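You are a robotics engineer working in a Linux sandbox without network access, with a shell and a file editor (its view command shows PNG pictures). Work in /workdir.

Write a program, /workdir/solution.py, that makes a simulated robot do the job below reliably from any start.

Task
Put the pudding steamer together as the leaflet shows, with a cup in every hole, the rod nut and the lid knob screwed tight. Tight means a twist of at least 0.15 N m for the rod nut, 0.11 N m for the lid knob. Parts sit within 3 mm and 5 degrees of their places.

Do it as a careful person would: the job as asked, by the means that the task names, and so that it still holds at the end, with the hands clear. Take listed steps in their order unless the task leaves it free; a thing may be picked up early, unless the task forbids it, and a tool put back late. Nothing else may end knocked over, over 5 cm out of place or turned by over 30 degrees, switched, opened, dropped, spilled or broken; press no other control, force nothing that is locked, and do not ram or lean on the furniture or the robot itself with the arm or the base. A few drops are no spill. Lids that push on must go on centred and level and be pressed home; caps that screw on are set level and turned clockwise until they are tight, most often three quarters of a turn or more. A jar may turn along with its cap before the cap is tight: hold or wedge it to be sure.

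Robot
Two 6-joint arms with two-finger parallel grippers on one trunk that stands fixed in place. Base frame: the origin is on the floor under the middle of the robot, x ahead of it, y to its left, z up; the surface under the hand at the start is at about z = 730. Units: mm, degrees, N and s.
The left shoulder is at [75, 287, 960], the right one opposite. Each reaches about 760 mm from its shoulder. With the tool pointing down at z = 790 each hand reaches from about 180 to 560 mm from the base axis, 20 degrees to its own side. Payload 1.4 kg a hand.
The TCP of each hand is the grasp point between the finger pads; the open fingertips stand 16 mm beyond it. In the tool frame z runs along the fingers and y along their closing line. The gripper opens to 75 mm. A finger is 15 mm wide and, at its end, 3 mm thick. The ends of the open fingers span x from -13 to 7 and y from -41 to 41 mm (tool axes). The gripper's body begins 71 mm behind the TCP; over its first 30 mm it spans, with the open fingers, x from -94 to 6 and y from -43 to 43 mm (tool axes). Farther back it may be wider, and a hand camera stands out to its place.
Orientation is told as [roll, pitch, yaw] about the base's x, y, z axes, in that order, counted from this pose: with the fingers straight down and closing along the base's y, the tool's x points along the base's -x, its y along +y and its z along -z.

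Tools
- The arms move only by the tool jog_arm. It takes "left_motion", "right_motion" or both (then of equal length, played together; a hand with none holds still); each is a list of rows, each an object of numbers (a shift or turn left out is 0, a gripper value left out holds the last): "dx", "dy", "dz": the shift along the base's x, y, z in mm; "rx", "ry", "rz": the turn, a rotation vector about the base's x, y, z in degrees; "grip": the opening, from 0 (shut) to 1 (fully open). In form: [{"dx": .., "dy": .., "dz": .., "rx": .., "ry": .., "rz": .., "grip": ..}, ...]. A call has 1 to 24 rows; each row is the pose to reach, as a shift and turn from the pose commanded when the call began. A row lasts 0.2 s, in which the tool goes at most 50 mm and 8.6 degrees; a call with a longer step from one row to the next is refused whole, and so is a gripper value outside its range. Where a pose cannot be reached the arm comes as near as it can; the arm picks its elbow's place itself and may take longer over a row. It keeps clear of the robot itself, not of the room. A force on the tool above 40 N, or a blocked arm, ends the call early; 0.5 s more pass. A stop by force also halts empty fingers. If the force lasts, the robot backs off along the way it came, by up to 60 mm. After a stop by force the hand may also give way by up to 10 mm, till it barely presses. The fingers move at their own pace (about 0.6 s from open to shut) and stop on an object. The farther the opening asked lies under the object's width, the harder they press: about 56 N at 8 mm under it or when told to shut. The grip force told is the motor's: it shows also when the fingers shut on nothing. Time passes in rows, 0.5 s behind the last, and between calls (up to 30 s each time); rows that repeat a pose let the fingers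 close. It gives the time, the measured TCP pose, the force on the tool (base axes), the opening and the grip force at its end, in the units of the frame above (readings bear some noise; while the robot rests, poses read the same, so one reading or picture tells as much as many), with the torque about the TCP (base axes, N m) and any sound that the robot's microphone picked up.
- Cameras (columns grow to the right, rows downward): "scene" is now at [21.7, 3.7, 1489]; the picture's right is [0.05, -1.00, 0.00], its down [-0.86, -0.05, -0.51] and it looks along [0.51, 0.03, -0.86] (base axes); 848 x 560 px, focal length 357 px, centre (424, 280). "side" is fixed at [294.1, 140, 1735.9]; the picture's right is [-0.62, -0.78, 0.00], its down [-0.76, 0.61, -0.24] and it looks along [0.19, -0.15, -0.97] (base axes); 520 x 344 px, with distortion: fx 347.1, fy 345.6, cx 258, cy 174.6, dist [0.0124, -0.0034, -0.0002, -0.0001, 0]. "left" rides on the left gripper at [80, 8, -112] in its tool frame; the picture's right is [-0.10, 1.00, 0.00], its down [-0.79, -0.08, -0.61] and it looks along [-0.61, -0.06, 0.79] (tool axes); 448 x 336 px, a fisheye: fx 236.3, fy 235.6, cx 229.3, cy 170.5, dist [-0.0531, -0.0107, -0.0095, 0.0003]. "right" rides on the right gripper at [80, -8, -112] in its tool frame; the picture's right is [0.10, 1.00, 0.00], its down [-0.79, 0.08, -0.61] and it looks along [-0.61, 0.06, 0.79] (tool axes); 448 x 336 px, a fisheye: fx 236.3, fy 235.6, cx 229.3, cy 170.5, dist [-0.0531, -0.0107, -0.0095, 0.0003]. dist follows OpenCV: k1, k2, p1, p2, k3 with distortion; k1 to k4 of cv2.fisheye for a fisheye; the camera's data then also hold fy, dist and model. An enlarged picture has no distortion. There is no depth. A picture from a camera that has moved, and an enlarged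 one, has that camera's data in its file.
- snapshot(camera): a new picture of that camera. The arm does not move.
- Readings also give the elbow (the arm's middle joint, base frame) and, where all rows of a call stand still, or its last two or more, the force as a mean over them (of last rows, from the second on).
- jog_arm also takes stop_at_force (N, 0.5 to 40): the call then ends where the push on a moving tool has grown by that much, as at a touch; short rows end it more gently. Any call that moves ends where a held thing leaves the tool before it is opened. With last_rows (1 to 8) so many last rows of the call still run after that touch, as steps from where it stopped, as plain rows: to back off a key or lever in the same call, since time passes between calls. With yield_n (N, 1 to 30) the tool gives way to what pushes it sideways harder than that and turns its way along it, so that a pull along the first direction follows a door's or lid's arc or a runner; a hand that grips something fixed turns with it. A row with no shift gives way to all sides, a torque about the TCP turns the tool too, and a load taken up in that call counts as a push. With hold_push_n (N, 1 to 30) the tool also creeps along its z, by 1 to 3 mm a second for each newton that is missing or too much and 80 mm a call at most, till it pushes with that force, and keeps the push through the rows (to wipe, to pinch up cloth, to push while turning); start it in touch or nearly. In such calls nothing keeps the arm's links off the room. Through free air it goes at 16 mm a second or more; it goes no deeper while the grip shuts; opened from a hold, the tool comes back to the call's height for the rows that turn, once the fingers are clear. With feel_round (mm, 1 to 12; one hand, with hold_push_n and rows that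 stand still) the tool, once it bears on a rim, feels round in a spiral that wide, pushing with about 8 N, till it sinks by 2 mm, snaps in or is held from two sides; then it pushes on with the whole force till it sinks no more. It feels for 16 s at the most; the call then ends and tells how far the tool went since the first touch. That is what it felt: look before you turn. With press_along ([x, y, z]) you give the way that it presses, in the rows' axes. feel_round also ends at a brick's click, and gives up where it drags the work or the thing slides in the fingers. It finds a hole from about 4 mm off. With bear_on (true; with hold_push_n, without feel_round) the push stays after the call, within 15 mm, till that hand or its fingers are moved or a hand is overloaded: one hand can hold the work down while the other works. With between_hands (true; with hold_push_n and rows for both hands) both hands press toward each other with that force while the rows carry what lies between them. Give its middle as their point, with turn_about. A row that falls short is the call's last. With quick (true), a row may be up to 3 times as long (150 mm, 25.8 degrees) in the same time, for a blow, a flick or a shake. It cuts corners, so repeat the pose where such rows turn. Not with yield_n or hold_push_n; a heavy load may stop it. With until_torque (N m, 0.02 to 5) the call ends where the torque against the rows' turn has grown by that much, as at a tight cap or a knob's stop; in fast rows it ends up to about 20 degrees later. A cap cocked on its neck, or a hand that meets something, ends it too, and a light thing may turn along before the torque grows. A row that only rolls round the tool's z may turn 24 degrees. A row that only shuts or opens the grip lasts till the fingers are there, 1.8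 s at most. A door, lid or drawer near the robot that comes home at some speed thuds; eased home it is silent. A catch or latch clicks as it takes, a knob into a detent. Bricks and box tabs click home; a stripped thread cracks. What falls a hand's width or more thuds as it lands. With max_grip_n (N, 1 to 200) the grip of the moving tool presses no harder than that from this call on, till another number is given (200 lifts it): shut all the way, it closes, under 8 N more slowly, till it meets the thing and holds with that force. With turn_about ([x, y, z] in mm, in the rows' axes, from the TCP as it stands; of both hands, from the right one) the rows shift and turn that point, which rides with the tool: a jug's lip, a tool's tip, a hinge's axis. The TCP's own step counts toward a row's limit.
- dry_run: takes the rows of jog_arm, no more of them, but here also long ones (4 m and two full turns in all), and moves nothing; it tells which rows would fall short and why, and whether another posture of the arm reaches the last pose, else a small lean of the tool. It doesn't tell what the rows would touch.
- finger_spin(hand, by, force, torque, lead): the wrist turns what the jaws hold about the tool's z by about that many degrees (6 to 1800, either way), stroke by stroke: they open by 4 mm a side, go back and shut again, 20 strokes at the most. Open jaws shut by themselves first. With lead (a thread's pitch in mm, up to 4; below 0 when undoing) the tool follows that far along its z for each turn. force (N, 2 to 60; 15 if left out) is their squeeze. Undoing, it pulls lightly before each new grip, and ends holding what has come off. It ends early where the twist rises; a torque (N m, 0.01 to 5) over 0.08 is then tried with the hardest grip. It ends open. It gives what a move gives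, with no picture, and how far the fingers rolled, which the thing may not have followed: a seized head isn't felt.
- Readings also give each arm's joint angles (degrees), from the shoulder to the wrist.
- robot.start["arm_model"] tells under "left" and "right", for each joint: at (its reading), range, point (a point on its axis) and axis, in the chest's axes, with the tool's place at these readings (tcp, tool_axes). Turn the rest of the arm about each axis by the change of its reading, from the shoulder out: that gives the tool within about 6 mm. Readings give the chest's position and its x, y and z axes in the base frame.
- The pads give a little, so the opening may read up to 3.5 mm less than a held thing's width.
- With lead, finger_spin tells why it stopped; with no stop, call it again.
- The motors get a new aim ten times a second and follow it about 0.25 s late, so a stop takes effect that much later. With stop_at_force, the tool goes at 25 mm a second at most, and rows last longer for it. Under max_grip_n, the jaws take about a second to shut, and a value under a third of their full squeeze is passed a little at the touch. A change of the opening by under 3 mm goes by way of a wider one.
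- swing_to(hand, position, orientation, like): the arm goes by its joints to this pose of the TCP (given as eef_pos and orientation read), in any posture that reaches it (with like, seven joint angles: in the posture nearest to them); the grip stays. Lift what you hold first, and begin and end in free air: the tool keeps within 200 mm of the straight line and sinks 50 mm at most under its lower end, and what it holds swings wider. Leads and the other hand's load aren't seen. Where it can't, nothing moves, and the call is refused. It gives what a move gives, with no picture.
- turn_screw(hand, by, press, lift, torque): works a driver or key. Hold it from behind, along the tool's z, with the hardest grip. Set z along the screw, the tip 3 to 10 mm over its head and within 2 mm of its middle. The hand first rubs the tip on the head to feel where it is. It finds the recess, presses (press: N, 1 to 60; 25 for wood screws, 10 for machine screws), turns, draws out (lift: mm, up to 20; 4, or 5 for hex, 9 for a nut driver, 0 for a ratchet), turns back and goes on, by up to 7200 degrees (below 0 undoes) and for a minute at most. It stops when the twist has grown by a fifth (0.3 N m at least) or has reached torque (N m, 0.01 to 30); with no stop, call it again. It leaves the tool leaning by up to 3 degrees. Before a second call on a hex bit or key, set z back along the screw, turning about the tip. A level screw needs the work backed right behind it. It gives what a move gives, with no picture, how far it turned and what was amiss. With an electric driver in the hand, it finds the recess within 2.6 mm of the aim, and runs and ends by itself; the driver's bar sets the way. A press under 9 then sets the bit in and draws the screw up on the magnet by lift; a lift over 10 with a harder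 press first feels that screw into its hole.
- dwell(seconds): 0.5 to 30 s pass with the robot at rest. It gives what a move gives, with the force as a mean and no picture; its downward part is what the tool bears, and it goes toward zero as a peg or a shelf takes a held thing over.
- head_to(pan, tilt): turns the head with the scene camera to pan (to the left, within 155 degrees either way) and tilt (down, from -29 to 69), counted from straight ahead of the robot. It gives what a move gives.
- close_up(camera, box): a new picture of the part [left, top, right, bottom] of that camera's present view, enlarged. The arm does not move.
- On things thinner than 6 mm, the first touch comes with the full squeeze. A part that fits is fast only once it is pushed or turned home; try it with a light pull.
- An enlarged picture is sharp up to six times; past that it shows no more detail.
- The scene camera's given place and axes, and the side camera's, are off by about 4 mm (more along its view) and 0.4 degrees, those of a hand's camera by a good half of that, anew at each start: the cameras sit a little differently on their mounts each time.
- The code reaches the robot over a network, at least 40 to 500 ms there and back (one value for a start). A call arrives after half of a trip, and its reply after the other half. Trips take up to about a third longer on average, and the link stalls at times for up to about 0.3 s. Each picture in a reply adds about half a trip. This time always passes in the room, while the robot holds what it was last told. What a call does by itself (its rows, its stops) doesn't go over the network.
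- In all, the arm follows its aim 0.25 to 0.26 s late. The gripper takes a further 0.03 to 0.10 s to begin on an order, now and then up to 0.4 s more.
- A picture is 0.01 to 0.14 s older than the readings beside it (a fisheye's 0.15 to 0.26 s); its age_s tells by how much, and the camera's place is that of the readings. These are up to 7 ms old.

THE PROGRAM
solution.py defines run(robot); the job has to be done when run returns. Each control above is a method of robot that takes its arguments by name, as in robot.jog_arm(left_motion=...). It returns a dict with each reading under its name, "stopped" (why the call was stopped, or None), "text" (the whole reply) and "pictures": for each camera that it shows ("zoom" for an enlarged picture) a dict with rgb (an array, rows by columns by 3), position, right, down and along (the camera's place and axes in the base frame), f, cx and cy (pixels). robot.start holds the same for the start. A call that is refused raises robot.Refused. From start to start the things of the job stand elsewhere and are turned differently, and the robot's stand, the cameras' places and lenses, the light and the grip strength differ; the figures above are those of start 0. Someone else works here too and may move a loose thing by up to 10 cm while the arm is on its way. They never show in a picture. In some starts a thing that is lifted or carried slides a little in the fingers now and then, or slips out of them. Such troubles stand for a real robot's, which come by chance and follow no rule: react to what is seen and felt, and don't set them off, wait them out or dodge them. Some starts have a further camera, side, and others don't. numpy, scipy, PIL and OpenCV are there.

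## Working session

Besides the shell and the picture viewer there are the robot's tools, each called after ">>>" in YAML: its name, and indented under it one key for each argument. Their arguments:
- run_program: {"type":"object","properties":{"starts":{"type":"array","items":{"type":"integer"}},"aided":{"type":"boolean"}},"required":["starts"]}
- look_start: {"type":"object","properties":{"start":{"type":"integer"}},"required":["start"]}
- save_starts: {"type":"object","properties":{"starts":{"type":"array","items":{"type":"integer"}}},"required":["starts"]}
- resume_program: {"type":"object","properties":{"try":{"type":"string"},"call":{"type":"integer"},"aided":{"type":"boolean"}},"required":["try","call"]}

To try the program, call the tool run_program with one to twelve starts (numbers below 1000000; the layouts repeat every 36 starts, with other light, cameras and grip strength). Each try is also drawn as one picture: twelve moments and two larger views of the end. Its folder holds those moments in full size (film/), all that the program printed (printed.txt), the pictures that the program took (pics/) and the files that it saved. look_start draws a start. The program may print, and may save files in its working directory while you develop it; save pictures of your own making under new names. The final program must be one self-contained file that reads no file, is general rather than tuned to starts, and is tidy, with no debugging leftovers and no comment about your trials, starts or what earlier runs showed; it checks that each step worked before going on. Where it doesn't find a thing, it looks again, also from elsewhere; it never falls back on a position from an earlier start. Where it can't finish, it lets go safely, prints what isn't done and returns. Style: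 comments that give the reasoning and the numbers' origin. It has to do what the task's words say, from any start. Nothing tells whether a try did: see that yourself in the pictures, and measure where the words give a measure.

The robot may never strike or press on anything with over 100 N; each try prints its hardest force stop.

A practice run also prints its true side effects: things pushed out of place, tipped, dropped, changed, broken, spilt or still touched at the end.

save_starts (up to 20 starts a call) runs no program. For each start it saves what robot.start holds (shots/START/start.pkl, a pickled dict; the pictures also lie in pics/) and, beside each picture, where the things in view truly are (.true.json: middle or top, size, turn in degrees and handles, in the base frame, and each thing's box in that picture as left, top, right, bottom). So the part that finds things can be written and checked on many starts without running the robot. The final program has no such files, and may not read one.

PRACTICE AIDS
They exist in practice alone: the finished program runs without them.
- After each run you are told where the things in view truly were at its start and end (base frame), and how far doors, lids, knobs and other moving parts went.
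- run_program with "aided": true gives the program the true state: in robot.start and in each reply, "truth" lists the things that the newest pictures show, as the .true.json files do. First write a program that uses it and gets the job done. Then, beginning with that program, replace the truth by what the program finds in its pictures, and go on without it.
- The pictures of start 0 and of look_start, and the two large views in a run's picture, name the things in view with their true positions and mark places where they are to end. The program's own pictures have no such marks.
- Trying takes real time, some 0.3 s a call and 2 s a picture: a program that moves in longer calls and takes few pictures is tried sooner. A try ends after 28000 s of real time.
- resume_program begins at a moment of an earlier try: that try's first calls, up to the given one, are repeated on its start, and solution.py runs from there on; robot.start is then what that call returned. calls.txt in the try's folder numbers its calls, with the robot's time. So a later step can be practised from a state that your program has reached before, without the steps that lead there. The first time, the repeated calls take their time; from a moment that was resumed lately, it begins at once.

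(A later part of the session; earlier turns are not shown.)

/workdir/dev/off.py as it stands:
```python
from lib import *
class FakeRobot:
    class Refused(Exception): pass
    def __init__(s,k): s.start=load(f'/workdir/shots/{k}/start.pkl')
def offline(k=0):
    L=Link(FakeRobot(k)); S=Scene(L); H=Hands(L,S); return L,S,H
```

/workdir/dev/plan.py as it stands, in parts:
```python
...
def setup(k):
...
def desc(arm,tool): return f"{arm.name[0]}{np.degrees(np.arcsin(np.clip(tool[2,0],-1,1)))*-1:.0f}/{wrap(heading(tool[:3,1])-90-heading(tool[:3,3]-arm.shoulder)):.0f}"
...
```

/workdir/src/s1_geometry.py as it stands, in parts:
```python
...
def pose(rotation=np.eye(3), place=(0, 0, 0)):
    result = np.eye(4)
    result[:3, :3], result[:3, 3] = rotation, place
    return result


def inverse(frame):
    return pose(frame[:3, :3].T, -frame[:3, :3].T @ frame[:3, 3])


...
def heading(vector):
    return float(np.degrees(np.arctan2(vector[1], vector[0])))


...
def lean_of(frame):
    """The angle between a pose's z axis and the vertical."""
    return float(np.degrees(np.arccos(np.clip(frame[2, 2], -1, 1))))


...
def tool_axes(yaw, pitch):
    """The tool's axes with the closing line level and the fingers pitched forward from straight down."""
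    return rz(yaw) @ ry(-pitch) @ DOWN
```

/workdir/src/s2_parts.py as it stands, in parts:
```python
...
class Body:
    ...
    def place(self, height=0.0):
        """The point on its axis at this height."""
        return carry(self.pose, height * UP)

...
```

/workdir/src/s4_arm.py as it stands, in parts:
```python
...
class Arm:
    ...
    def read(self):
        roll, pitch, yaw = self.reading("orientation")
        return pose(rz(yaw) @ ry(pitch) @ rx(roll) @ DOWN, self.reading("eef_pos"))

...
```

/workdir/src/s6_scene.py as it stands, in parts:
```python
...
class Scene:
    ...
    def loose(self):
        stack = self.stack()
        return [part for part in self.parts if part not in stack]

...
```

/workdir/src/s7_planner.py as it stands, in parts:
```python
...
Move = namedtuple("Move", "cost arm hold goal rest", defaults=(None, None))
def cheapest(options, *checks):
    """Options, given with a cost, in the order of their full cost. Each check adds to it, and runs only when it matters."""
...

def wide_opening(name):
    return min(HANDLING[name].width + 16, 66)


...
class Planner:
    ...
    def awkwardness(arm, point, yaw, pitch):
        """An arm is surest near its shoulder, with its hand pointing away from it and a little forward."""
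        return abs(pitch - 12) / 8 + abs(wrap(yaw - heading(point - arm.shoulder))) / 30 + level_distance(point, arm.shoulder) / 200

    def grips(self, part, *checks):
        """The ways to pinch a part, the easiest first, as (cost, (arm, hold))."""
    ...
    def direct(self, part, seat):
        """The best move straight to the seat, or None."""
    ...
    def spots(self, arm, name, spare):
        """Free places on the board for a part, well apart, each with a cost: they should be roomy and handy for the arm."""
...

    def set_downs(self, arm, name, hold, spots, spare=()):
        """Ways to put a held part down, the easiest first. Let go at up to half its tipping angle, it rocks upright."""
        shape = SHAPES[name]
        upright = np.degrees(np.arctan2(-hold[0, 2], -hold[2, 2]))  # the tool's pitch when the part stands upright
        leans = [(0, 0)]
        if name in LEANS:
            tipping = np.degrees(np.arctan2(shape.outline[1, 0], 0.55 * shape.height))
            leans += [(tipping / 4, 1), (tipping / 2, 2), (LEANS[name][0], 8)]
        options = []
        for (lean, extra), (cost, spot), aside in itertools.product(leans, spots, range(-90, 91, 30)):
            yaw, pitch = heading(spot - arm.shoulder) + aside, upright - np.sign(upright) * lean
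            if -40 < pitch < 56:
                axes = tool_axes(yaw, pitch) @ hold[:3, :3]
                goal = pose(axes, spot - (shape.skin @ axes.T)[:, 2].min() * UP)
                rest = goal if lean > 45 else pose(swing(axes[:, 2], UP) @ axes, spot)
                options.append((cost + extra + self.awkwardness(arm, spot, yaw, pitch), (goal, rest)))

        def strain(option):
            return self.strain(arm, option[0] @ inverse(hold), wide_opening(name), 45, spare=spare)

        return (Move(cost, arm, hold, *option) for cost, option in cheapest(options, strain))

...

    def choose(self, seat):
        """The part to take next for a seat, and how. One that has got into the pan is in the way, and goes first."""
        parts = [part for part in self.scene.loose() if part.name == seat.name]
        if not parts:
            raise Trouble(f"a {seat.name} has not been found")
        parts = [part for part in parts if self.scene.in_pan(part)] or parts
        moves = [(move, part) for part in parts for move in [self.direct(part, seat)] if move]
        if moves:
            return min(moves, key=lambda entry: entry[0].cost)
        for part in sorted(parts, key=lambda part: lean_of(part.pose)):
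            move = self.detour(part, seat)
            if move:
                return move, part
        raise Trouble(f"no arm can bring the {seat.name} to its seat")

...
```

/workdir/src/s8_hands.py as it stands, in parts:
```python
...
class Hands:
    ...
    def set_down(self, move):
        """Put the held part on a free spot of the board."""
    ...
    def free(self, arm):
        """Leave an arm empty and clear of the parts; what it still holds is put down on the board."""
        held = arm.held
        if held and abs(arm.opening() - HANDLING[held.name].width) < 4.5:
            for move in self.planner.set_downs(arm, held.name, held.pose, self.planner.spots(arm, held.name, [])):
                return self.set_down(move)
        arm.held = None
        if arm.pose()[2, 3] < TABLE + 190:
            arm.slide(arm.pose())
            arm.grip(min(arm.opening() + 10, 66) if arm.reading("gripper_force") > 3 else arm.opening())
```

View /workdir/start0/pics/000_scene.png

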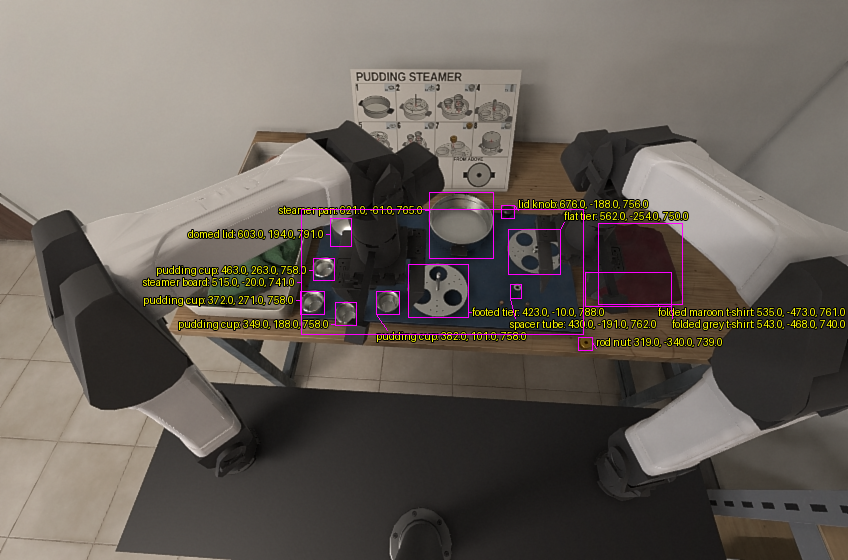

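```bash
cd /workdir/dev; cat > t16.py <<'E'
from plan import *
L,S,H=setup(10); P=H.planner
for seat in S.seats[:9]:
    p=[p for p in S.loose() if p.name==seat.name][0]; p.pose=pose(rz(0),seat.place()); seat.part=p
seat=S.seats[9]; nut=S.one('nut'); print(nut.pose, S.board.place(), S.one('pan').place())
t=time.time(); G=list(P.grips(nut)); print(time.time()-t,[(round(c,1),desc(a,nut.pose@inverse(h))) for c,(a,h) in G])
for a in H.arms: t=time.time(); print(a.name,[(round(c,1),p[:2].round()) for c,p in P.spots(a,'nut',[nut])],time.time()-t)
for c,(a,h) in G[:4]:
    print('upright',np.degrees(np.arctan2(-h[0,2],-h[2,2])))
    t=time.time(); M=list(itertools.islice(P.set_downs(a,'nut',h,P.spots(a,'nut',[nut]),[nut]),12)); print(time.time()-t,[(round(m.cost,1),desc(a,m.goal@inverse(h)),m.goal[:2,3].round(),round(lean_of(m.goal))) for m in M])
    for m in M[:3]:
        st=nut.pose; nut.pose=m.rest; print('   ',[(round(c,1),desc(a,nut.pose@inverse(h)),round(np.degrees(np.arctan2(-h[0,2],-h[2,2])))) for c,(a,h) in P.grips(nut)]); nut.pose=st
E
python t16.py
```

```text
[[  -0.     -0.     -1.    225.85]
 [   0.     -1.      0.   -326.  ]
 [  -1.      0.      0.    742.4 ]
 [   0.      0.      0.      1.  ]] [ 415. -120.  742.] [ 490. -120.  742.]
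0.10556268692016602 [(np.float64(5.8), 'r-25/9'), (np.float64(8.8), 'r-25/9'), (np.float64(9.4), 'r-30/9'), (np.float64(10.9), 'r-30/9'), (np.float64(14.7), 'r-35/9')]
left [(0.0, array([322.,  -2.])), (0.0, array([362.,  38.])), (0.2, array([282., -42.])), (0.7, array([362.,  98.])), (1.0, array([382., 158.])), (1.1, array([382., -22.])), (1.1, array([282.,  38.])), (1.2, array([342., -62.])), (1.2, array([ 282., -102.])), (1.7, array([302.,  98.])), (2.0, array([322., 158.])), (2.2, array([ 342., -122.]))] 0.2420055866241455
right [(0.0, array([302.,  18.])), (0.0, array([ 462., -302.])), (0.1, array([362., -42.])), (0.1, array([ 442., -402.])), (0.5, array([ 482., -362.])), (0.7, array([ 422., -342.])), (0.7, array([ 422., -262.])), (0.8, array([282.,  78.])), (0.8, array([362.,  18.])), (0.9, array([302., -42.])), (1.1, array([ 342., -102.])), (1.2, array([ 382., -402.]))] 0.2421126365661621
upright -115.0
0.303438663482666 [(np.float64(15.3), 'r-25/0', array([302., -42.]), 90), (np.float64(16.2), 'r-25/-31', array([ 422., -342.]), 90), (np.float64(16.2), 'r-25/31', array([ 422., -342.]), 90), (np.float64(16.2), 'r-25/-31', array([ 422., -262.]), 90), (np.float64(16.3), 'r-25/-31', array([302., -42.]), 90), (np.float64(16.3), 'r-25/31', array([302., -42.]), 90), (np.float64(16.5), 'r-25/31', array([ 342., -102.]), 90), (np.float64(16.6), 'r-25/31', array([ 382., -402.]), 90), (np.float64(16.6), 'r-25/-61', array([302.,  18.]), 90), (np.float64(16.6), 'r-25/61', array([302.,  18.]), 90), (np.float64(16.7), 'r-25/61', array([362., -42.]), 90), (np.float64(16.7), 'r-25/-61', array([ 462., -302.]), 90)]
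    [(np.float64(2.0), 'r10/0', -80), (np.float64(2.1), 'r15/0', -75), (np.float64(2.6), 'r5/0', -85), (np.float64(2.8), 'r20/0', -70), (np.float64(3.3), 'r-0/0', -90), (np.float64(3.4), 'r25/0', -65), (np.float64(3.9), 'r-5/0', -95), (np.float64(4.0), 'r30/0', -60), (np.float64(4.5), 'r-10/0', -100), (np.float64(4.6), 'r35/0', -55), (np.float64(5.0), 'l10/-77', 100), (np.float64(5.0), 'r10/0', -80), (np.float64(5.1), 'l15/-77', 105), (np.float64(5.1), 'r-15/0', -105), (np.float64(5.1), 'r15/0', -75), (np.float64(5.6), 'l5/-77', 95), (np.float64(5.6), 'r5/0', -85), (np.float64(5.7), 'l20/-77', 110), (np.float64(5.7), 'l10/103', -80), (np.float64(5.8), 'r-20/0', -110), (np.float64(5.8), 'r20/0', -70), (np.float64(5.9), 'l15/103', -75), (np.float64(6.2), 'l0/-77', 90), (np.float64(6.3), 'r-0/0', -90), (np.float64(6.3), 'l25/-77', 115), (np.float64(6.4), 'l5/103', -85), (np.float64(6.4), 'r-25/0', -115), (np.float64(6.4), 'r25/0', -65), (np.float64(6.5), 'l20/103', -70), (np.float64(6.8), 'l-5/-77', 85), (np.float64(6.9), 'r-5/0', -95), (np.float64(7.0), 'l30/-77', 120), (np.float64(7.0), 'l-0/103', -90), (np.float64(7.0), 'r30/0', -60), (np.float64(7.1), 'l25/103', -65), (np.float64(7.5), 'l-10/-77', 80), (np.float64(7.5), 'r-10/0', -100), (np.float64(7.6), 'l35/-78', 125), (np.float64(7.6), 'l-5/103', -95), (np.float64(7.6), 'r35/0', -55), (np.float64(7.7), 'l30/104', -60), (np.float64(8.0), 'l10/-77', 100), (np.float64(8.1), 'l-15/-77', 75), (np.float64(8.1), 'l15/-77', 105), (np.float64(8.1), 'r-15/0', -105), (np.float64(8.2), 'l40/-78', 130), (np.float64(8.2), 'l-10/103', -100), (np.float64(8.6), 'l5/-77', 95), (np.float64(8.7), 'l-20/-76', 70), (np.float64(8.7), 'l20/-77', 110), (np.float64(8.7), 'l10/103', -80), (np.float64(8.8), 'r-20/0', -110), (np.float64(8.9), 'l-15/103',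 -105), (np.float64(8.9), 'l15/103', -75), (np.float64(9.2), 'l0/-77', 90), (np.float64(9.3), 'l-25/-76', 65), (np.float64(9.3), 'l25/-77', 115), (np.float64(9.4), 'l5/103', -85), (np.float64(9.4), 'r-25/0', -115), (np.float64(9.5), 'l-20/103', -110), (np.float64(9.5), 'l20/103', -70), (np.float64(9.5), 'r40/0', -50), (np.float64(9.8), 'l-5/-77', 85), (np.float64(10.0), 'l30/-77', 120), (np.float64(10.0), 'l-0/103', -90), (np.float64(10.1), 'l-25/102', -115), (np.float64(10.1), 'l25/103', -65), (np.float64(10.5), 'l-10/-77', 80), (np.float64(10.6), 'l35/-78', 125), (np.float64(10.6), 'l-5/103', -95), (np.float64(10.7), 'l-30/102', -120), (np.float64(10.7), 'l30/104', -60), (np.float64(11.1), 'l-15/-77', 75), (np.float64(11.2), 'l40/-78', 130), (np.float64(11.2), 'l-10/103', -100), (np.float64(11.4), 'l-35/102', -125), (np.float64(11.7), 'l-20/-76', 70), (np.float64(11.8), 'l-30/-76', 60), (np.float64(11.9), 'l-15/103', -105), (np.float64(12.3), 'l-25/-76', 65), (np.float64(12.5), 'l-20/103', -110), (np.float64(12.5), 'r40/0', -50), (np.float64(13.1), 'l-25/102', -115), (np.float64(13.2), 'l45/-78', 135), (np.float64(13.7), 'l-30/102', -120), (np.float64(14.4), 'l-35/102', -125), (np.float64(14.8), 'l-30/-76', 60), (np.float64(15.0), 'r45/0', -45), (np.float64(15.8), 'l45/-78', 135), (np.float64(17.4), 'l-35/-76', 55), (np.float64(18.0), 'r45/0', -45), (np.float64(20.4), 'l-35/-76', 55)]
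    [(np.float64(3.1), 'r10/-31', -80), (np.float64(3.2), 'r15/-31', -75), (np.float64(3.7), 'r5/-31', -85), (np.float64(3.8), 'r20/-31', -70), (np.float64(4.3), 'r-0/-31', -90), (np.float64(4.4), 'r25/-31', -65), (np.float64(4.9), 'r-5/-31', -95), (np.float64(5.1), 'r30/-31', -60), (np.float64(5.6), 'r-10/-31', -100), (np.float64(5.7), 'r35/-31', -55), (np.float64(6.1), 'r10/-31', -80), (np.float64(6.2), 'r-15/-31', -105), (np.float64(6.2), 'r15/-31', -75), (np.float64(6.3), 'r40/-31', -50), (np.float64(6.7), 'r5/-31', -85), (np.float64(6.8), 'r-20/-31', -110), (np.float64(6.8), 'r20/-31', -70), (np.float64(6.9), 'r45/-31', -45), (np.float64(7.3), 'r-0/-31', -90), (np.float64(7.4), 'r-25/-31', -115), (np.float64(7.4), 'r25/-31', -65), (np.float64(7.6), 'r50/-31', -40), (np.float64(7.9), 'r-5/-31', -95), (np.float64(8.1), 'r30/-31', -60), (np.float64(8.6), 'r-10/-31', -100), (np.float64(8.7), 'r35/-31', -55), (np.float64(9.2), 'r-15/-31', -105), (np.float64(9.3), 'r40/-31', -50), (np.float64(9.8), 'r-20/-31', -110), (np.float64(9.9), 'r45/-31', -45), (np.float64(10.4), 'r-25/-31', -115), (np.float64(10.6), 'r50/-31', -40)]
    [(np.float64(3.1), 'r10/31', -80), (np.float64(3.2), 'r15/31', -75), (np.float64(3.7), 'r5/31', -85), (np.float64(3.8), 'r20/31', -70), (np.float64(4.3), 'r0/31', -90), (np.float64(4.4), 'r25/31', -65), (np.float64(4.9), 'r-5/31', -95), (np.float64(5.1), 'r30/31', -60), (np.float64(5.6), 'r-10/31', -100), (np.float64(5.7), 'r35/31', -55), (np.float64(6.1), 'r10/31', -80), (np.float64(6.2), 'r-15/31', -105), (np.float64(6.2), 'r15/31', -75), (np.float64(6.3), 'r40/31', -50), (np.float64(6.7), 'r5/31', -85), (np.float64(6.8), 'r-20/31', -110), (np.float64(6.8), 'r20/31', -70), (np.float64(6.9), 'r45/31', -45), (np.float64(7.3), 'r0/31', -90), (np.float64(7.4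), 'r-25/31', -115), (np.float64(7.4), 'r25/31', -65), (np.float64(7.6), 'r50/31', -40), (np.float64(7.9), 'r-5/31', -95), (np.float64(8.1), 'r30/31', -60), (np.float64(8.6), 'r-10/31', -100), (np.float64(8.7), 'r35/31', -55), (np.float64(9.2), 'r-15/31', -105), (np.float64(9.3), 'r40/31', -50), (np.float64(9.8), 'r-20/31', -110), (np.float64(9.9), 'r45/31', -45), (np.float64(10.4), 'r-25/31', -115), (np.float64(10.6), 'r50/31', -40)]
upright -115.0
0.29670000076293945 [(np.float64(15.3), 'r-25/0', array([302., -42.]), 90), (np.float64(16.2), 'r-25/-31', array([ 422., -342.]), 90), (np.float64(16.2), 'r-25/31', array([ 422., -342.]), 90), (np.float64(16.2), 'r-25/-31', array([ 422., -262.]), 90), (np.float64(16.3), 'r-25/-31', array([302., -42.]), 90), (np.float64(16.3), 'r-25/31', array([302., -42.]), 90), (np.float64(16.5), 'r-25/31', array([ 342., -102.]), 90), (np.float64(16.6), 'r-25/31', array([ 382., -402.]), 90), (np.float64(16.6), 'r-25/-61', array([302.,  18.]), 90), (np.float64(16.6), 'r-25/61', array([302.,  18.]), 90), (np.float64(16.7), 'r-25/61', array([362., -42.]), 90), (np.float64(16.7), 'r-25/-61', array([ 462., -302.]), 90)]
    [(np.float64(2.0), 'r10/0', -80), (np.float64(2.1), 'r15/0', -75), (np.float64(2.6), 'r5/0', -85), (np.float64(2.8), 'r20/0', -70), (np.float64(3.3), 'r-0/0', -90), (np.float64(3.4), 'r25/0', -65), (np.float64(3.9), 'r-5/0', -95), (np.float64(4.0), 'r30/0', -60), (np.float64(4.5), 'r-10/0', -100), (np.float64(4.6), 'r35/0', -55), (np.float64(5.0), 'l10/-77', 100), (np.float64(5.0), 'r10/0', -80), (np.float64(5.1), 'l15/-77', 105), (np.float64(5.1), 'r-15/0', -105), (np.float64(5.1), 'r15/0', -75), (np.float64(5.6), 'l5/-77', 95), (np.float64(5.6), 'r5/0', -85), (np.float64(5.7), 'l20/-77', 110), (np.float64(5.7), 'l10/103', -80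), (np.float64(5.8), 'r-20/0', -110), (np.float64(5.8), 'r20/0', -70), (np.float64(5.9), 'l15/103', -75), (np.float64(6.2), 'l0/-77', 90), (np.float64(6.3), 'r-0/0', -90), (np.float64(6.3), 'l25/-77', 115), (np.float64(6.4), 'l5/103', -85), (np.float64(6.4), 'r-25/0', -115), (np.float64(6.4), 'r25/0', -65), (np.float64(6.5), 'l20/103', -70), (np.float64(6.8), 'l-5/-77', 85), (np.float64(6.9), 'r-5/0', -95), (np.float64(7.0), 'l30/-77', 120), (np.float64(7.0), 'l-0/103', -90), (np.float64(7.0), 'r30/0', -60), (np.float64(7.1), 'l25/103', -65), (np.float64(7.5), 'l-10/-77', 80), (np.float64(7.5), 'r-10/0', -100), (np.float64(7.6), 'l35/-78', 125), (np.float64(7.6), 'l-5/103', -95), (np.float64(7.6), 'r35/0', -55), (np.float64(7.7), 'l30/104', -60), (np.float64(8.0), 'l10/-77', 100), (np.float64(8.1), 'l-15/-77', 75), (np.float64(8.1), 'l15/-77', 105), (np.float64(8.1), 'r-15/0', -105), (np.float64(8.2), 'l40/-78', 130), (np.float64(8.2), 'l-10/103', -100), (np.float64(8.6), 'l5/-77', 95), (np.float64(8.7), 'l-20/-76', 70), (np.float64(8.7), 'l20/-77', 110), (np.float64(8.7), 'l10/103', -80), (np.float64(8.8), 'r-20/0', -110), (np.float64(8.9), 'l-15/103', -105), (np.float64(8.9), 'l15/103', -75), (np.float64(9.2), 'l0/-77', 90), (np.float64(9.3), 'l-25/-76', 65), (np.float64(9.3), 'l25/-77', 115), (np.float64(9.4), 'l5/103', -85), (np.float64(9.4), 'r-25/0', -115), (np.float64(9.5), 'l-20/103', -110), (np.float64(9.5), 'l20/103', -70), (np.float64(9.5), 'r40/0', -50), (np.float64(9.8), 'l-5/-77', 85), (np.float64(10.0), 'l30/-77', 120), (np.float64(10.0), 'l-0/103', -90), (np.float64(10.1), 'l-25/102', -115), (np.float64(10.1), 'l25/103', -65), (np.float64(10.5), 'l-10/-77', 80), (np.float64(10.6), 'l35/-78', 125), (np.float64(10.6), 'l-5/103', -95), (np.float64(10.7), 'l-30/102',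 -120), (np.float64(10.7), 'l30/104', -60), (np.float64(11.1), 'l-15/-77', 75), (np.float64(11.2), 'l40/-78', 130), (np.float64(11.2), 'l-10/103', -100), (np.float64(11.4), 'l-35/102', -125), (np.float64(11.7), 'l-20/-76', 70), (np.float64(11.8), 'l-30/-76', 60), (np.float64(11.9), 'l-15/103', -105), (np.float64(12.3), 'l-25/-76', 65), (np.float64(12.5), 'l-20/103', -110), (np.float64(12.5), 'r40/0', -50), (np.float64(13.1), 'l-25/102', -115), (np.float64(13.2), 'l45/-78', 135), (np.float64(13.7), 'l-30/102', -120), (np.float64(14.4), 'l-35/102', -125), (np.float64(14.8), 'l-30/-76', 60), (np.float64(15.0), 'r45/0', -45), (np.float64(15.8), 'l45/-78', 135), (np.float64(17.4), 'l-35/-76', 55), (np.float64(18.0), 'r45/0', -45), (np.float64(20.4), 'l-35/-76', 55)]
    [(np.float64(3.1), 'r10/-31', -80), (np.float64(3.2), 'r15/-31', -75), (np.float64(3.7), 'r5/-31', -85), (np.float64(3.8), 'r20/-31', -70), (np.float64(4.3), 'r-0/-31', -90), (np.float64(4.4), 'r25/-31', -65), (np.float64(4.9), 'r-5/-31', -95), (np.float64(5.1), 'r30/-31', -60), (np.float64(5.6), 'r-10/-31', -100), (np.float64(5.7), 'r35/-31', -55), (np.float64(6.1), 'r10/-31', -80), (np.float64(6.2), 'r-15/-31', -105), (np.float64(6.2), 'r15/-31', -75), (np.float64(6.3), 'r40/-31', -50), (np.float64(6.7), 'r5/-31', -85), (np.float64(6.8), 'r-20/-31', -110), (np.float64(6.8), 'r20/-31', -70), (np.float64(6.9), 'r45/-31', -45), (np.float64(7.3), 'r-0/-31', -90), (np.float64(7.4), 'r-25/-31', -115), (np.float64(7.4), 'r25/-31', -65), (np.float64(7.6), 'r50/-31', -40), (np.float64(7.9), 'r-5/-31', -95), (np.float64(8.1), 'r30/-31', -60), (np.float64(8.6), 'r-10/-31', -100), (np.float64(8.7), 'r35/-31', -55), (np.float64(9.2), 'r-15/-31', -105), (np.float64(9.3), 'r40/-31', -50), (np.float64(9.8), 'r-20/-31', -110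), (np.float64(9.9), 'r45/-31', -45), (np.float64(10.4), 'r-25/-31', -115), (np.float64(10.6), 'r50/-31', -40)]
    [(np.float64(3.1), 'r10/31', -80), (np.float64(3.2), 'r15/31', -75), (np.float64(3.7), 'r5/31', -85), (np.float64(3.8), 'r20/31', -70), (np.float64(4.3), 'r0/31', -90), (np.float64(4.4), 'r25/31', -65), (np.float64(4.9), 'r-5/31', -95), (np.float64(5.1), 'r30/31', -60), (np.float64(5.6), 'r-10/31', -100), (np.float64(5.7), 'r35/31', -55), (np.float64(6.1), 'r10/31', -80), (np.float64(6.2), 'r-15/31', -105), (np.float64(6.2), 'r15/31', -75), (np.float64(6.3), 'r40/31', -50), (np.float64(6.7), 'r5/31', -85), (np.float64(6.8), 'r-20/31', -110), (np.float64(6.8), 'r20/31', -70), (np.float64(6.9), 'r45/31', -45), (np.float64(7.3), 'r0/31', -90), (np.float64(7.4), 'r-25/31', -115), (np.float64(7.4), 'r25/31', -65), (np.float64(7.6), 'r50/31', -40), (np.float64(7.9), 'r-5/31', -95), (np.float64(8.1), 'r30/31', -60), (np.float64(8.6), 'r-10/31', -100), (np.float64(8.7), 'r35/31', -55), (np.float64(9.2), 'r-15/31', -105), (np.float64(9.3), 'r40/31', -50), (np.float64(9.8), 'r-20/31', -110), (np.float64(9.9), 'r45/31', -45), (np.float64(10.4), 'r-25/31', -115), (np.float64(10.6), 'r50/31', -40)]
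upright -119.99999999999999
0.319535493850708 [(np.float64(17.1), 'r-30/31', array([ 342., -102.]), 90), (np.float64(17.2), 'r-30/31', array([ 382., -402.]), 90), (np.float64(17.3), 'r-30/61', array([302.,  18.]), 90), (np.float64(17.3), 'r-30/61', array([362., -42.]), 90), (np.float64(17.3), 'r-30/-61', array([ 462., -302.]), 90), (np.float64(17.3), 'r-30/61', array([ 442., -402.]), 90), (np.float64(17.8), 'r-30/-61', array([ 422., -342.]), 90), (np.float64(17.8), 'r-30/61', array([ 422., -342.]), 90), (np.float64(17.8), 'r-30/-61', array([ 422., -262.]), 90), (np.float64(17.9), 'r-30/-61', array([302., -42.]), 90), (np.float64(17.9), 'r-30/61', array([302., -42.]), 90), (np.float64(18.1), 'r-30/61', array([ 342., -102.]), 90)]
    [(np.float64(3.0), 'r10/31', -80), (np.float64(3.1), 'r15/31', -75), (np.float64(3.6), 'r5/31', -85), (np.float64(3.7), 'r20/31', -70), (np.float64(4.2), 'r-0/31', -90), (np.float64(4.3), 'r25/31', -65), (np.float64(4.7), 'l10/-59', 100), (np.float64(4.8), 'l15/-59', 105), (np.float64(4.8), 'r-5/31', -95), (np.float64(5.0), 'r30/31', -60), (np.float64(5.3), 'l5/-59', 95), (np.float64(5.5), 'l20/-59', 110), (np.float64(5.5), 'r-10/31', -100), (np.float64(5.6), 'r35/31', -55), (np.float64(6.0), 'l0/-59', 90), (np.float64(6.0), 'r10/31', -80), (np.float64(6.1), 'l25/-59', 115), (np.float64(6.1), 'r-15/31', -105), (np.float64(6.1), 'r15/31', -75), (np.float64(6.2), 'r40/31', -50), (np.float64(6.6), 'r5/31', -85), (np.float64(6.7), 'l30/-59', 120), (np.float64(6.7), 'r-20/31', -110), (np.float64(6.7), 'r20/31', -70), (np.float64(6.8), 'r45/32', -45), (np.float64(7.2), 'r-0/31', -90), (np.float64(7.3), 'l35/-59', 125), (np.float64(7.3), 'r-25/31', -115), (np.float64(7.3), 'r25/31', -65), (np.float64(7.5), 'r50/32', -40), (np.float64(7.7), 'l10/-59',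 100), (np.float64(7.8), 'l15/-59', 105), (np.float64(7.8), 'r-5/31', -95), (np.float64(8.0), 'l40/-59', 130), (np.float64(8.0), 'r-30/31', -120), (np.float64(8.0), 'r30/31', -60), (np.float64(8.3), 'l5/-59', 95), (np.float64(8.5), 'l20/-59', 110), (np.float64(8.5), 'r-10/31', -100), (np.float64(8.6), 'l45/-59', 135), (np.float64(8.6), 'r35/31', -55), (np.float64(9.0), 'l0/-59', 90), (np.float64(9.1), 'l25/-59', 115), (np.float64(9.1), 'r-15/31', -105), (np.float64(9.2), 'l-10/121', -100), (np.float64(9.2), 'l50/-59', 140), (np.float64(9.2), 'r40/31', -50), (np.float64(9.7), 'l30/-59', 120), (np.float64(9.7), 'r-20/31', -110), (np.float64(9.8), 'l-15/121', -105), (np.float64(9.8), 'r45/32', -45), (np.float64(10.3), 'l35/-59', 125), (np.float64(10.3), 'r-25/31', -115), (np.float64(10.5), 'l-20/121', -110), (np.float64(10.5), 'r50/32', -40), (np.float64(11.0), 'l40/-59', 130), (np.float64(11.0), 'r-30/31', -120), (np.float64(11.1), 'l-25/121', -115), (np.float64(11.6), 'l-5/121', -95), (np.float64(11.6), 'l45/-59', 135), (np.float64(11.7), 'l-30/121', -120), (np.float64(12.2), 'l-10/121', -100), (np.float64(12.2), 'l50/-59', 140), (np.float64(12.3), 'l-35/121', -125), (np.float64(12.8), 'l-15/121', -105), (np.float64(13.5), 'l-20/121', -110), (np.float64(14.1), 'l-25/121', -115), (np.float64(14.7), 'l-30/121', -120), (np.float64(15.3), 'l-35/121', -125)]
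    [(np.float64(2.9), 'r10/31', -80), (np.float64(3.1), 'r15/31', -75), (np.float64(3.6), 'r5/31', -85), (np.float64(3.7), 'r20/31', -70), (np.float64(4.2), 'r-0/31', -90), (np.float64(4.3), 'r25/31', -65), (np.float64(4.8), 'r-5/31', -95), (np.float64(4.9), 'r30/31', -60), (np.float64(5.4), 'r-10/31', -100), (np.float64(5.6), 'r35/31', -55), (np.float64(5.9), 'r10/31', -80), (np.float64(6.1), 'r-15/31', -105), (np.float64(6.1), 'r15/31', -75), (np.float64(6.6), 'r5/31', -85), (np.float64(6.7), 'r-20/31', -110), (np.float64(6.7), 'r20/31', -70), (np.float64(7.2), 'r-0/31', -90), (np.float64(7.3), 'r-25/31', -115), (np.float64(7.3), 'r25/31', -65), (np.float64(7.8), 'r-5/31', -95), (np.float64(7.9), 'r-30/31', -120), (np.float64(7.9), 'r30/31', -60), (np.float64(8.4), 'r-10/31', -100), (np.float64(8.6), 'r35/31', -55), (np.float64(9.1), 'r-15/31', -105), (np.float64(9.7), 'r-20/31', -110), (np.float64(10.2), 'r40/32', -50), (np.float64(10.3), 'r-25/31', -115), (np.float64(10.8), 'r45/32', -45), (np.float64(10.9), 'r-30/31', -120), (np.float64(11.4), 'r50/32', -40), (np.float64(12.1), 'r55/32', -35), (np.float64(13.2), 'r40/32', -50), (np.float64(13.8), 'r45/32', -45), (np.float64(14.4), 'r50/32', -40), (np.float64(15.1), 'r55/32', -35)]
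    [(np.float64(2.7), 'l10/-17', 100), (np.float64(2.8), 'l15/-18', 105), (np.float64(3.3), 'l5/-17', 95), (np.float64(3.5), 'l20/-18', 110), (np.float64(4.0), 'l0/-17', 90), (np.float64(4.1), 'l25/-18', 115), (np.float64(4.2), 'r10/62', -80), (np.float64(4.4), 'r15/62', -75), (np.float64(4.6), 'l-5/-17', 85), (np.float64(4.7), 'l30/-18', 120), (np.float64(4.9), 'r5/61', -85), (np.float64(5.0), 'r20/62', -70), (np.float64(5.2), 'l-10/-17', 80), (np.float64(5.3), 'l35/-18', 125), (np.float64(5.5), 'r-0/61', -90), (np.float64(5.6), 'r25/62', -65), (np.float64(5.7), 'l10/-17', 100), (np.float64(5.8), 'l-15/-17', 75), (np.float64(5.8), 'l15/-18', 105), (np.float64(6.0), 'l40/-18', 130), (np.float64(6.1), 'r-5/61', -95), (np.float64(6.2), 'r30/62', -60), (np.float64(6.3), 'l5/-17', 95), (np.float64(6.5), 'l20/-18', 110), (np.float64(6.6), 'l45/-18', 135), (np.float64(6.7), 'r-10/61', -100), (np.float64(6.9), 'r5/-118', 95), (np.float64(6.9), 'r35/62', -55), (np.float64(7.0), 'l0/-17', 90), (np.float64(7.1), 'l25/-18', 115), (np.float64(7.2), 'l50/-18', 140), (np.float64(7.2), 'r10/62', -80), (np.float64(7.4), 'r-15/61', -105), (np.float64(7.4), 'r15/62', -75), (np.float64(7.5), 'r0/-118', 90), (np.float64(7.5), 'r40/62', -50), (np.float64(7.6), 'l-5/-17', 85), (np.float64(7.7), 'l30/-18', 120), (np.float64(7.9), 'r5/61', -85), (np.float64(8.0), 'r-20/61', -110), (np.float64(8.0), 'r20/62', -70), (np.float64(8.1), 'r-5/-118', 85), (np.float64(8.1), 'r45/62', -45), (np.float64(8.2), 'l-10/-17', 80), (np.float64(8.3), 'l35/-18', 125), (np.float64(8.5), 'r-0/61', -90), (np.float64(8.6), 'r-25/61', -115), (np.float64(8.6), 'r25/62', -65), (np.float64(8.7), 'r-10/-118', 80), (np.float64(8.7), 'r50/62', -40), (np.float64(8.8), 'l-15/-17', 75), (np.float64(9.0), 'l40/-18', 130), (np.float64(9.1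), 'r-5/61', -95), (np.float64(9.2), 'r-30/61', -120), (np.float64(9.2), 'r30/62', -60), (np.float64(9.4), 'r-15/-118', 75), (np.float64(9.6), 'l45/-18', 135), (np.float64(9.7), 'r-10/61', -100), (np.float64(9.9), 'r5/-118', 95), (np.float64(9.9), 'r35/62', -55), (np.float64(10.0), 'r-20/-118', 70), (np.float64(10.2), 'l50/-18', 140), (np.float64(10.4), 'r-15/61', -105), (np.float64(10.5), 'r0/-118', 90), (np.float64(10.5), 'r40/62', -50), (np.float64(10.6), 'r-25/-118', 65), (np.float64(11.0), 'r-20/61', -110), (np.float64(11.1), 'r-5/-118', 85), (np.float64(11.1), 'r45/62', -45), (np.float64(11.2), 'r-30/-118', 60), (np.float64(11.6), 'r-25/61', -115), (np.float64(11.7), 'r-10/-118', 80), (np.float64(11.7), 'r50/62', -40), (np.float64(12.2), 'r-30/61', -120), (np.float64(12.4), 'r-15/-118', 75), (np.float64(13.0), 'r-20/-118', 70), (np.float64(13.6), 'r-25/-118', 65), (np.float64(14.2), 'r-30/-118', 60), (np.float64(14.7), 'r-35/-118', 55), (np.float64(14.9), 'r-35/-118', 55)]
upright -119.99999999999999
0.3150312900543213 [(np.float64(17.1), 'r-30/31', array([ 342., -102.]), 90), (np.float64(17.2), 'r-30/31', array([ 382., -402.]), 90), (np.float64(17.3), 'r-30/61', array([302.,  18.]), 90), (np.float64(17.3), 'r-30/61', array([362., -42.]), 90), (np.float64(17.3), 'r-30/-61', array([ 462., -302.]), 90), (np.float64(17.3), 'r-30/61', array([ 442., -402.]), 90), (np.float64(17.8), 'r-30/-61', array([ 422., -342.]), 90), (np.float64(17.8), 'r-30/61', array([ 422., -342.]), 90), (np.float64(17.8), 'r-30/-61', array([ 422., -262.]), 90), (np.float64(17.9), 'r-30/-61', array([302., -42.]), 90), (np.float64(17.9), 'r-30/61', array([302., -42.]), 90), (np.float64(18.1), 'r-30/61', array([ 342., -102.]), 90)]
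    [(np.float64(3.0), 'r10/31', -80), (np.float64(3.1), 'r15/31', -75), (np.float64(3.6), 'r5/31', -85), (np.float64(3.7), 'r20/31', -70), (np.float64(4.2), 'r-0/31', -90), (np.float64(4.3), 'r25/31', -65), (np.float64(4.7), 'l10/-59', 100), (np.float64(4.8), 'l15/-59', 105), (np.float64(4.8), 'r-5/31', -95), (np.float64(5.0), 'r30/31', -60), (np.float64(5.3), 'l5/-59', 95), (np.float64(5.5), 'l20/-59', 110), (np.float64(5.5), 'r-10/31', -100), (np.float64(5.6), 'r35/31', -55), (np.float64(6.0), 'l0/-59', 90), (np.float64(6.0), 'r10/31', -80), (np.float64(6.1), 'l25/-59', 115), (np.float64(6.1), 'r-15/31', -105), (np.float64(6.1), 'r15/31', -75), (np.float64(6.2), 'r40/31', -50), (np.float64(6.6), 'r5/31', -85), (np.float64(6.7), 'l30/-59', 120), (np.float64(6.7), 'r-20/31', -110), (np.float64(6.7), 'r20/31', -70), (np.float64(6.8), 'r45/32', -45), (np.float64(7.2), 'r-0/31', -90), (np.float64(7.3), 'l35/-59', 125), (np.float64(7.3), 'r-25/31', -115), (np.float64(7.3), 'r25/31', -65), (np.float64(7.5), 'r50/32', -40), (np.float64(7.7), 'l10/-59', 100), (np.float64(7.8), 'l15/-59', 105), (np.float64(7.8), 'r-5/31', -95), (np.float64(8.0), 'l40/-59', 130), (np.float64(8.0), 'r-30/31', -120), (np.float64(8.0), 'r30/31', -60), (np.float64(8.3), 'l5/-59', 95), (np.float64(8.5), 'l20/-59', 110), (np.float64(8.5), 'r-10/31', -100), (np.float64(8.6), 'l45/-59', 135), (np.float64(8.6), 'r35/31', -55), (np.float64(9.0), 'l0/-59', 90), (np.float64(9.1), 'l25/-59', 115), (np.float64(9.1), 'r-15/31', -105), (np.float64(9.2), 'l-10/121', -100), (np.float64(9.2), 'l50/-59', 140), (np.float64(9.2), 'r40/31', -50), (np.float64(9.7), 'l30/-59', 120), (np.float64(9.7), 'r-20/31', -110), (np.float64(9.8), 'l-15/121', -105), (np.float64(9.8), 'r45/32', -45), (np.float64(10.3), 'l35/-59', 125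), (np.float64(10.3), 'r-25/31', -115), (np.float64(10.5), 'l-20/121', -110), (np.float64(10.5), 'r50/32', -40), (np.float64(11.0), 'l40/-59', 130), (np.float64(11.0), 'r-30/31', -120), (np.float64(11.1), 'l-25/121', -115), (np.float64(11.6), 'l-5/121', -95), (np.float64(11.6), 'l45/-59', 135), (np.float64(11.7), 'l-30/121', -120), (np.float64(12.2), 'l-10/121', -100), (np.float64(12.2), 'l50/-59', 140), (np.float64(12.3), 'l-35/121', -125), (np.float64(12.8), 'l-15/121', -105), (np.float64(13.5), 'l-20/121', -110), (np.float64(14.1), 'l-25/121', -115), (np.float64(14.7), 'l-30/121', -120), (np.float64(15.3), 'l-35/121', -125)]
    [(np.float64(2.9), 'r10/31', -80), (np.float64(3.1), 'r15/31', -75), (np.float64(3.6), 'r5/31', -85), (np.float64(3.7), 'r20/31', -70), (np.float64(4.2), 'r-0/31', -90), (np.float64(4.3), 'r25/31', -65), (np.float64(4.8), 'r-5/31', -95), (np.float64(4.9), 'r30/31', -60), (np.float64(5.4), 'r-10/31', -100), (np.float64(5.6), 'r35/31', -55), (np.float64(5.9), 'r10/31', -80), (np.float64(6.1), 'r-15/31', -105), (np.float64(6.1), 'r15/31', -75), (np.float64(6.6), 'r5/31', -85), (np.float64(6.7), 'r-20/31', -110), (np.float64(6.7), 'r20/31', -70), (np.float64(7.2), 'r-0/31', -90), (np.float64(7.3), 'r-25/31', -115), (np.float64(7.3), 'r25/31', -65), (np.float64(7.8), 'r-5/31', -95), (np.float64(7.9), 'r-30/31', -120), (np.float64(7.9), 'r30/31', -60), (np.float64(8.4), 'r-10/31', -100), (np.float64(8.6), 'r35/31', -55), (np.float64(9.1), 'r-15/31', -105), (np.float64(9.7), 'r-20/31', -110), (np.float64(10.2), 'r40/32', -50), (np.float64(10.3), 'r-25/31', -115), (np.float64(10.8), 'r45/32', -45), (np.float64(10.9), 'r-30/31', -120), (np.float64(11.4), 'r50/32', -40), (np.float64(12.1), 'r55/32', -35), (np.float64(13.2), 'r40/32', -50), (np.float64(13.8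), 'r45/32', -45), (np.float64(14.4), 'r50/32', -40), (np.float64(15.1), 'r55/32', -35)]
    [(np.float64(2.7), 'l10/-17', 100), (np.float64(2.8), 'l15/-18', 105), (np.float64(3.3), 'l5/-17', 95), (np.float64(3.5), 'l20/-18', 110), (np.float64(4.0), 'l0/-17', 90), (np.float64(4.1), 'l25/-18', 115), (np.float64(4.2), 'r10/62', -80), (np.float64(4.4), 'r15/62', -75), (np.float64(4.6), 'l-5/-17', 85), (np.float64(4.7), 'l30/-18', 120), (np.float64(4.9), 'r5/61', -85), (np.float64(5.0), 'r20/62', -70), (np.float64(5.2), 'l-10/-17', 80), (np.float64(5.3), 'l35/-18', 125), (np.float64(5.5), 'r-0/61', -90), (np.float64(5.6), 'r25/62', -65), (np.float64(5.7), 'l10/-17', 100), (np.float64(5.8), 'l-15/-17', 75), (np.float64(5.8), 'l15/-18', 105), (np.float64(6.0), 'l40/-18', 130), (np.float64(6.1), 'r-5/61', -95), (np.float64(6.2), 'r30/62', -60), (np.float64(6.3), 'l5/-17', 95), (np.float64(6.5), 'l20/-18', 110), (np.float64(6.6), 'l45/-18', 135), (np.float64(6.7), 'r-10/61', -100), (np.float64(6.9), 'r5/-118', 95), (np.float64(6.9), 'r35/62', -55), (np.float64(7.0), 'l0/-17', 90), (np.float64(7.1), 'l25/-18', 115), (np.float64(7.2), 'l50/-18', 140), (np.float64(7.2), 'r10/62', -80), (np.float64(7.4), 'r-15/61', -105), (np.float64(7.4), 'r15/62', -75), (np.float64(7.5), 'r0/-118', 90), (np.float64(7.5), 'r40/62', -50), (np.float64(7.6), 'l-5/-17', 85), (np.float64(7.7), 'l30/-18', 120), (np.float64(7.9), 'r5/61', -85), (np.float64(8.0), 'r-20/61', -110), (np.float64(8.0), 'r20/62', -70), (np.float64(8.1), 'r-5/-118', 85), (np.float64(8.1), 'r45/62', -45), (np.float64(8.2), 'l-10/-17', 80), (np.float64(8.3), 'l35/-18', 125), (np.float64(8.5), 'r-0/61', -90), (np.float64(8.6), 'r-25/61', -115), (np.float64(8.6), 'r25/62', -65), (np.float64(8.7), 'r-10/-118', 80), (np.float64(8.7),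 'r50/62', -40), (np.float64(8.8), 'l-15/-17', 75), (np.float64(9.0), 'l40/-18', 130), (np.float64(9.1), 'r-5/61', -95), (np.float64(9.2), 'r-30/61', -120), (np.float64(9.2), 'r30/62', -60), (np.float64(9.4), 'r-15/-118', 75), (np.float64(9.6), 'l45/-18', 135), (np.float64(9.7), 'r-10/61', -100), (np.float64(9.9), 'r5/-118', 95), (np.float64(9.9), 'r35/62', -55), (np.float64(10.0), 'r-20/-118', 70), (np.float64(10.2), 'l50/-18', 140), (np.float64(10.4), 'r-15/61', -105), (np.float64(10.5), 'r0/-118', 90), (np.float64(10.5), 'r40/62', -50), (np.float64(10.6), 'r-25/-118', 65), (np.float64(11.0), 'r-20/61', -110), (np.float64(11.1), 'r-5/-118', 85), (np.float64(11.1), 'r45/62', -45), (np.float64(11.2), 'r-30/-118', 60), (np.float64(11.6), 'r-25/61', -115), (np.float64(11.7), 'r-10/-118', 80), (np.float64(11.7), 'r50/62', -40), (np.float64(12.2), 'r-30/61', -120), (np.float64(12.4), 'r-15/-118', 75), (np.float64(13.0), 'r-20/-118', 70), (np.float64(13.6), 'r-25/-118', 65), (np.float64(14.2), 'r-30/-118', 60), (np.float64(14.7), 'r-35/-118', 55), (np.float64(14.9), 'r-35/-118', 55)]
```

```bash
cd /workdir; python - <<'E'
import re
s=open('src/s7_planner.py').read()
a=s.index("    def set_downs(self"); b=s.index("    def choose(self")
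new='''    def set_downs(self, arm, name, hold, spots, lying, spare=()):
        """Ways to put a held part down, upright or on its side, the easiest first.
        Let go at up to half its tipping angle, a small part rocks upright."""
        shape = SHAPES[name]
        upright = np.degrees(np.arctan2(-hold[0, 2], -hold[2, 2]))  # the tool's pitch when the part stands upright
        tipping = np.degrees(np.arctan2(shape.outline[1, 0], 0.55 * shape.height))
        leans = [] if lying else [(0, 0)]
        if name in LEANS:
            leans += [(LEANS[name][0], 0), (95, 3)] if lying else [(tipping / 4, 1), (tipping / 2, 2)]
        options = []
        for (lean, extra), (cost, spot), aside in itertools.product(leans, spots, range(-90, 91, 30)):
            yaw, pitch = heading(spot - arm.shoulder) + aside, upright - np.sign(upright) * lean
            if -40 < pitch < 56:
                final = upright - np.sign(upright) * LEANS[name][0] if lying else upright
                goal, rest = (resting(shape, tool_axes(yaw, angle) @ hold[:3, :3], spot) for angle in (pitch, final))
                options.append((cost + extra + self.awkwardness(arm, spot, yaw, pitch), (goal, rest)))

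        def strain(option):
            return self.strain(arm, option[0] @ inverse(hold), wide_opening(name), 45, spare=spare)

        return (Move(cost, arm, hold, *option) for cost, option in cheapest(options, strain))

    def detour(self, part, seat, steps=1):
        """The first of so many moves that end with the part upright on a spot from which it can go to its seat, or None."""
        spots = {arm: self.spots(arm, part.name, [part]) for arm in self.arms}

        def moves(cost, arm, hold):
            return (move._replace(cost=cost + move.cost) for move in self.set_downs(arm, part.name, hold, spots[arm], steps > 1, [part]))

        start, tried = part.pose, set()
        try:
            for move in heapq.merge(*(moves(cost, *option) for cost, option in self.grips(part)), key=lambda move: move.cost):
                key = tuple(np.round(move.rest[:3, 2:], 1).ravel())
                if key not in tried:
                    tried.add(key)
                    part.pose = move.rest
                    onward = self.detour(part, seat, steps - 1) if steps > 1 else self.direct(part, seat)
                    part.pose = start
                    if onward:
                        return move._replace(cost=move.cost + onward.cost)
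                    if len(tried) > 8:
                        break
        finally:
            part.pose = start
        return None

'''
s=s[:a]+new+s[b:]
s=s.replace('''        for part in sorted(parts, key=lambda part: lean_of(part.pose)):
            move = self.detour(part, seat)
''','''        for steps, part in itertools.product((1, 2), sorted(parts, key=lambda part: lean_of(part.pose))):
            move = self.detour(part, seat, steps)
''')
s=s.replace('''def wide_opening(name):''','''def resting(shape, axes, spot):
    """The pose in which a shape with these axes just touches the surface, its middle over the spot."""
    return pose(axes, spot - axes[:, 2] * [1, 1, 0] * shape.height / 2 - (shape.skin @ axes[2]).min() * UP)


def wide_opening(name):''')
open('src/s7_planner.py','w').write(s)
s=open('src/s8_hands.py').read()
s=s.replace("""            for move in self.planner.set_downs(arm, held.name, held.pose, self.planner.spots(arm, held.name, [])):
                return self.set_down(move)""","""            spots = self.planner.spots(arm, held.name, [])
            for lying in (False, True):
                for move in self.planner.set_downs(arm, held.name, held.pose, spots, lying):
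                    return self.set_down(move)""")
open('src/s8_hands.py','w').write(s)
E
cd dev; (python plan.py 10 0 1 2 3 4 5 6 7 8 > /tmp/p1.txt 2>&1 & python plan.py 9 11 12 13 14 15 16 17 18 19 > /tmp/p2.txt 2>&1; wait); cat /tmp/p1.txt /tmp/p2.txt
```

```text
10 pan [ 490. -120.] missing [] 49s foo4:r10/0 cup8:r15/0 cup9:r5/0 cup7:r5/-0 tub4:r10/0 fla6:r10/0 cup8:r15/0 cup9:r10/-30 cup9:r20/-0 nut34:r-25/9>>r-25/-30@90 nut20:r45/-31>>r-24/0@21 nut4:r10/0 Sr10±70 lid8:r30/0 kno11:r10/45 Sr10±70
0 pan [621. -61.] missing [] 35s foo9:r40/0 PULL[-130.   10.] cup9:r15/0 cup8:l15/0 cup10:r25/0 tub5:r15/0 fla7:r15/-30 cup10:l35/0 cup9:l20/0 cup10:l25/0 nut8:r15/0 Sr10±70 lid8:l35/0 kno8:r35/0 Sr20±70
1 pan [590. -70.] missing [] 36s foo7:r30/0 PULL[-140.  -30.] cup7:r5/0 cup9:r17/-4 cup9:r15/0 tub4:r10/0 fla7:r20/0 cup9:l20/0 cup11:l35/0 cup10:l25/0 nut8:r10/0 Sr10±70 lid8:l35/0 kno5:r10/0 Sr10±70
2 pan [540. -70.] missing [] 38s foo6:r20/0 PULL[-40.  20.] cup9:r20/0 cup8:l15/0 cup8:r5/0 tub5:r15/45 fla7:r15/0 cup9:r20/0 cup9:l20/0 cup12:r40/0 nut5:r15/0 Sr15±70 lid8:l35/0 kno7:r20/-76 Sr25±70
3 pan [490. -70.] missing [] 39s foo4:r10/0 cup9:l20/0 cup7:r5/0 cup9:r15/0 tub5:r10/15 fla5:r10/0 cup9:r15/0 cup8:l20/0 cup35:l-25/25>>l0/0@95 cup18:l35/0>>l-12/0@22 cup6:r10/0 nut11:l40/-60 Sr10±70 lid8:l35/0 kno4:r15/0 Sr15±70
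4 pan [540. -20.] missing [] 35s foo7:r25/0 PULL[-50. -10.] cup10:r20/0 cup8:l10/0 cup8:r15/0 tub4:r15/0 fla7:r15/0 cup10:l30/0 cup8:l15/0 cup14:r42/46 nut5:r15/15 Sr15±70 lid7:l30/0 kno5:r20/0 Sr20±60
5 pan [640.  30.] missing [] 33s foo10:l45/0 PULL[-80. -10.] cup11:l35/0 cup9:l20/0 cup11:r30/0 tub8:r35/0 fla9:r35/0 cup9:l20/0 cup12:l35/0 cup11:l35/0 nut10:r45/15 Sl35±50 lid9:l40/0 kno9:r45/-15 Sl40±50
6 pan [590. -20.] missing [] 36s foo8:r35/0 PULL[-90. -20.] cup10:l30/0 cup8:l15/0 cup8:r10/-0 tub5:r15/0 fla7:r15/30 cup10:r25/0 cup9:l20/0 cup11:l25/0 nut8:r30/30 Sr20±70 lid8:l35/0 kno6:r20/0 Sr30±70
7 pan [640.  30.] missing [] 31s foo10:l45/0 PULL[-150.  -60.] cup10:l25/0 cup8:l10/0 cup11:l25/0 tub5:r15/0 fla8:r30/0 cup10:l30/0 cup8:l15/0 cup11:l25/60 nut5:r15/0 Sr15±70 lid9:l35/0 kno5:r20/0 Sr25±70
8 pan [693.  38.] missing [] 24s foo12:l55/0 PULL[-180.  -50.] cup11:r30/0 cup8:l10/0 cup12:l30/0 tub7:r25/0 fla10:r40/0 cup11:l30/0 cup8:l15/0 cup24:l45/9>>l-3/0@22 cup11:l30/0 nut6:r25/0 Sr35±70 lid10:l45/0 kno8:r30/0 Sr35±60
9 pan [546.  38.] missing [] 33s foo6:l25/0 PULL[-50.   0.] cup9:l20/0 cup7:l5/0 cup9:l15/0 tub5:l15/0 fla7:r25/15 cup8:l20/0 cup6:l10/0 cup8:l15/0 nut5:l15/0 Sl15±70 lid7:l25/0 kno9:r35/0 Sl30±70
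11 pan [680. -17.] missing [] 29s foo11:r55/0 PULL[-110.  -20.] cup12:r35/0 cup10:l30/0 cup12:r40/0 tub8:r30/15 fla10:r35/0 cup13:l45/0 cup11:l30/0 cup13:l40/0 nut8:r35/0 Sr35±50 lid10:l45/0 kno8:r40/0 Sr40±50
Traceback (most recent call last):
  File "/workdir/dev/plan.py", line 32, in <module>
    for k in sys.argv[1:]: sim(int(k))
                           ~~~^^^^^^^^
  File "/workdir/dev/plan.py", line 17, in sim
    L,S,H=setup(k); P=H.planner; out=[]; t0=time.time(); print(k,'pan',S.one('pan').place()[:2],'missing',S.missing(),end=' ')
          ~~~~~^^^
  File "/workdir/dev/plan.py", line 11, in setup
    ps=truth_parts(list(T.values())); S.board=[p for p in ps if p.name=='board'][0]; S.board.pose=pose(rz(wrap(heading(S.board.pose[:3,0]),180)),S.board.place()); S.parts=[p for p in ps if p.name!='board']
                                              ~~~~~~~~~~~~~~~~~~~~~~~~~~~~~~~~~~^^^
IndexError: list index out of range
```

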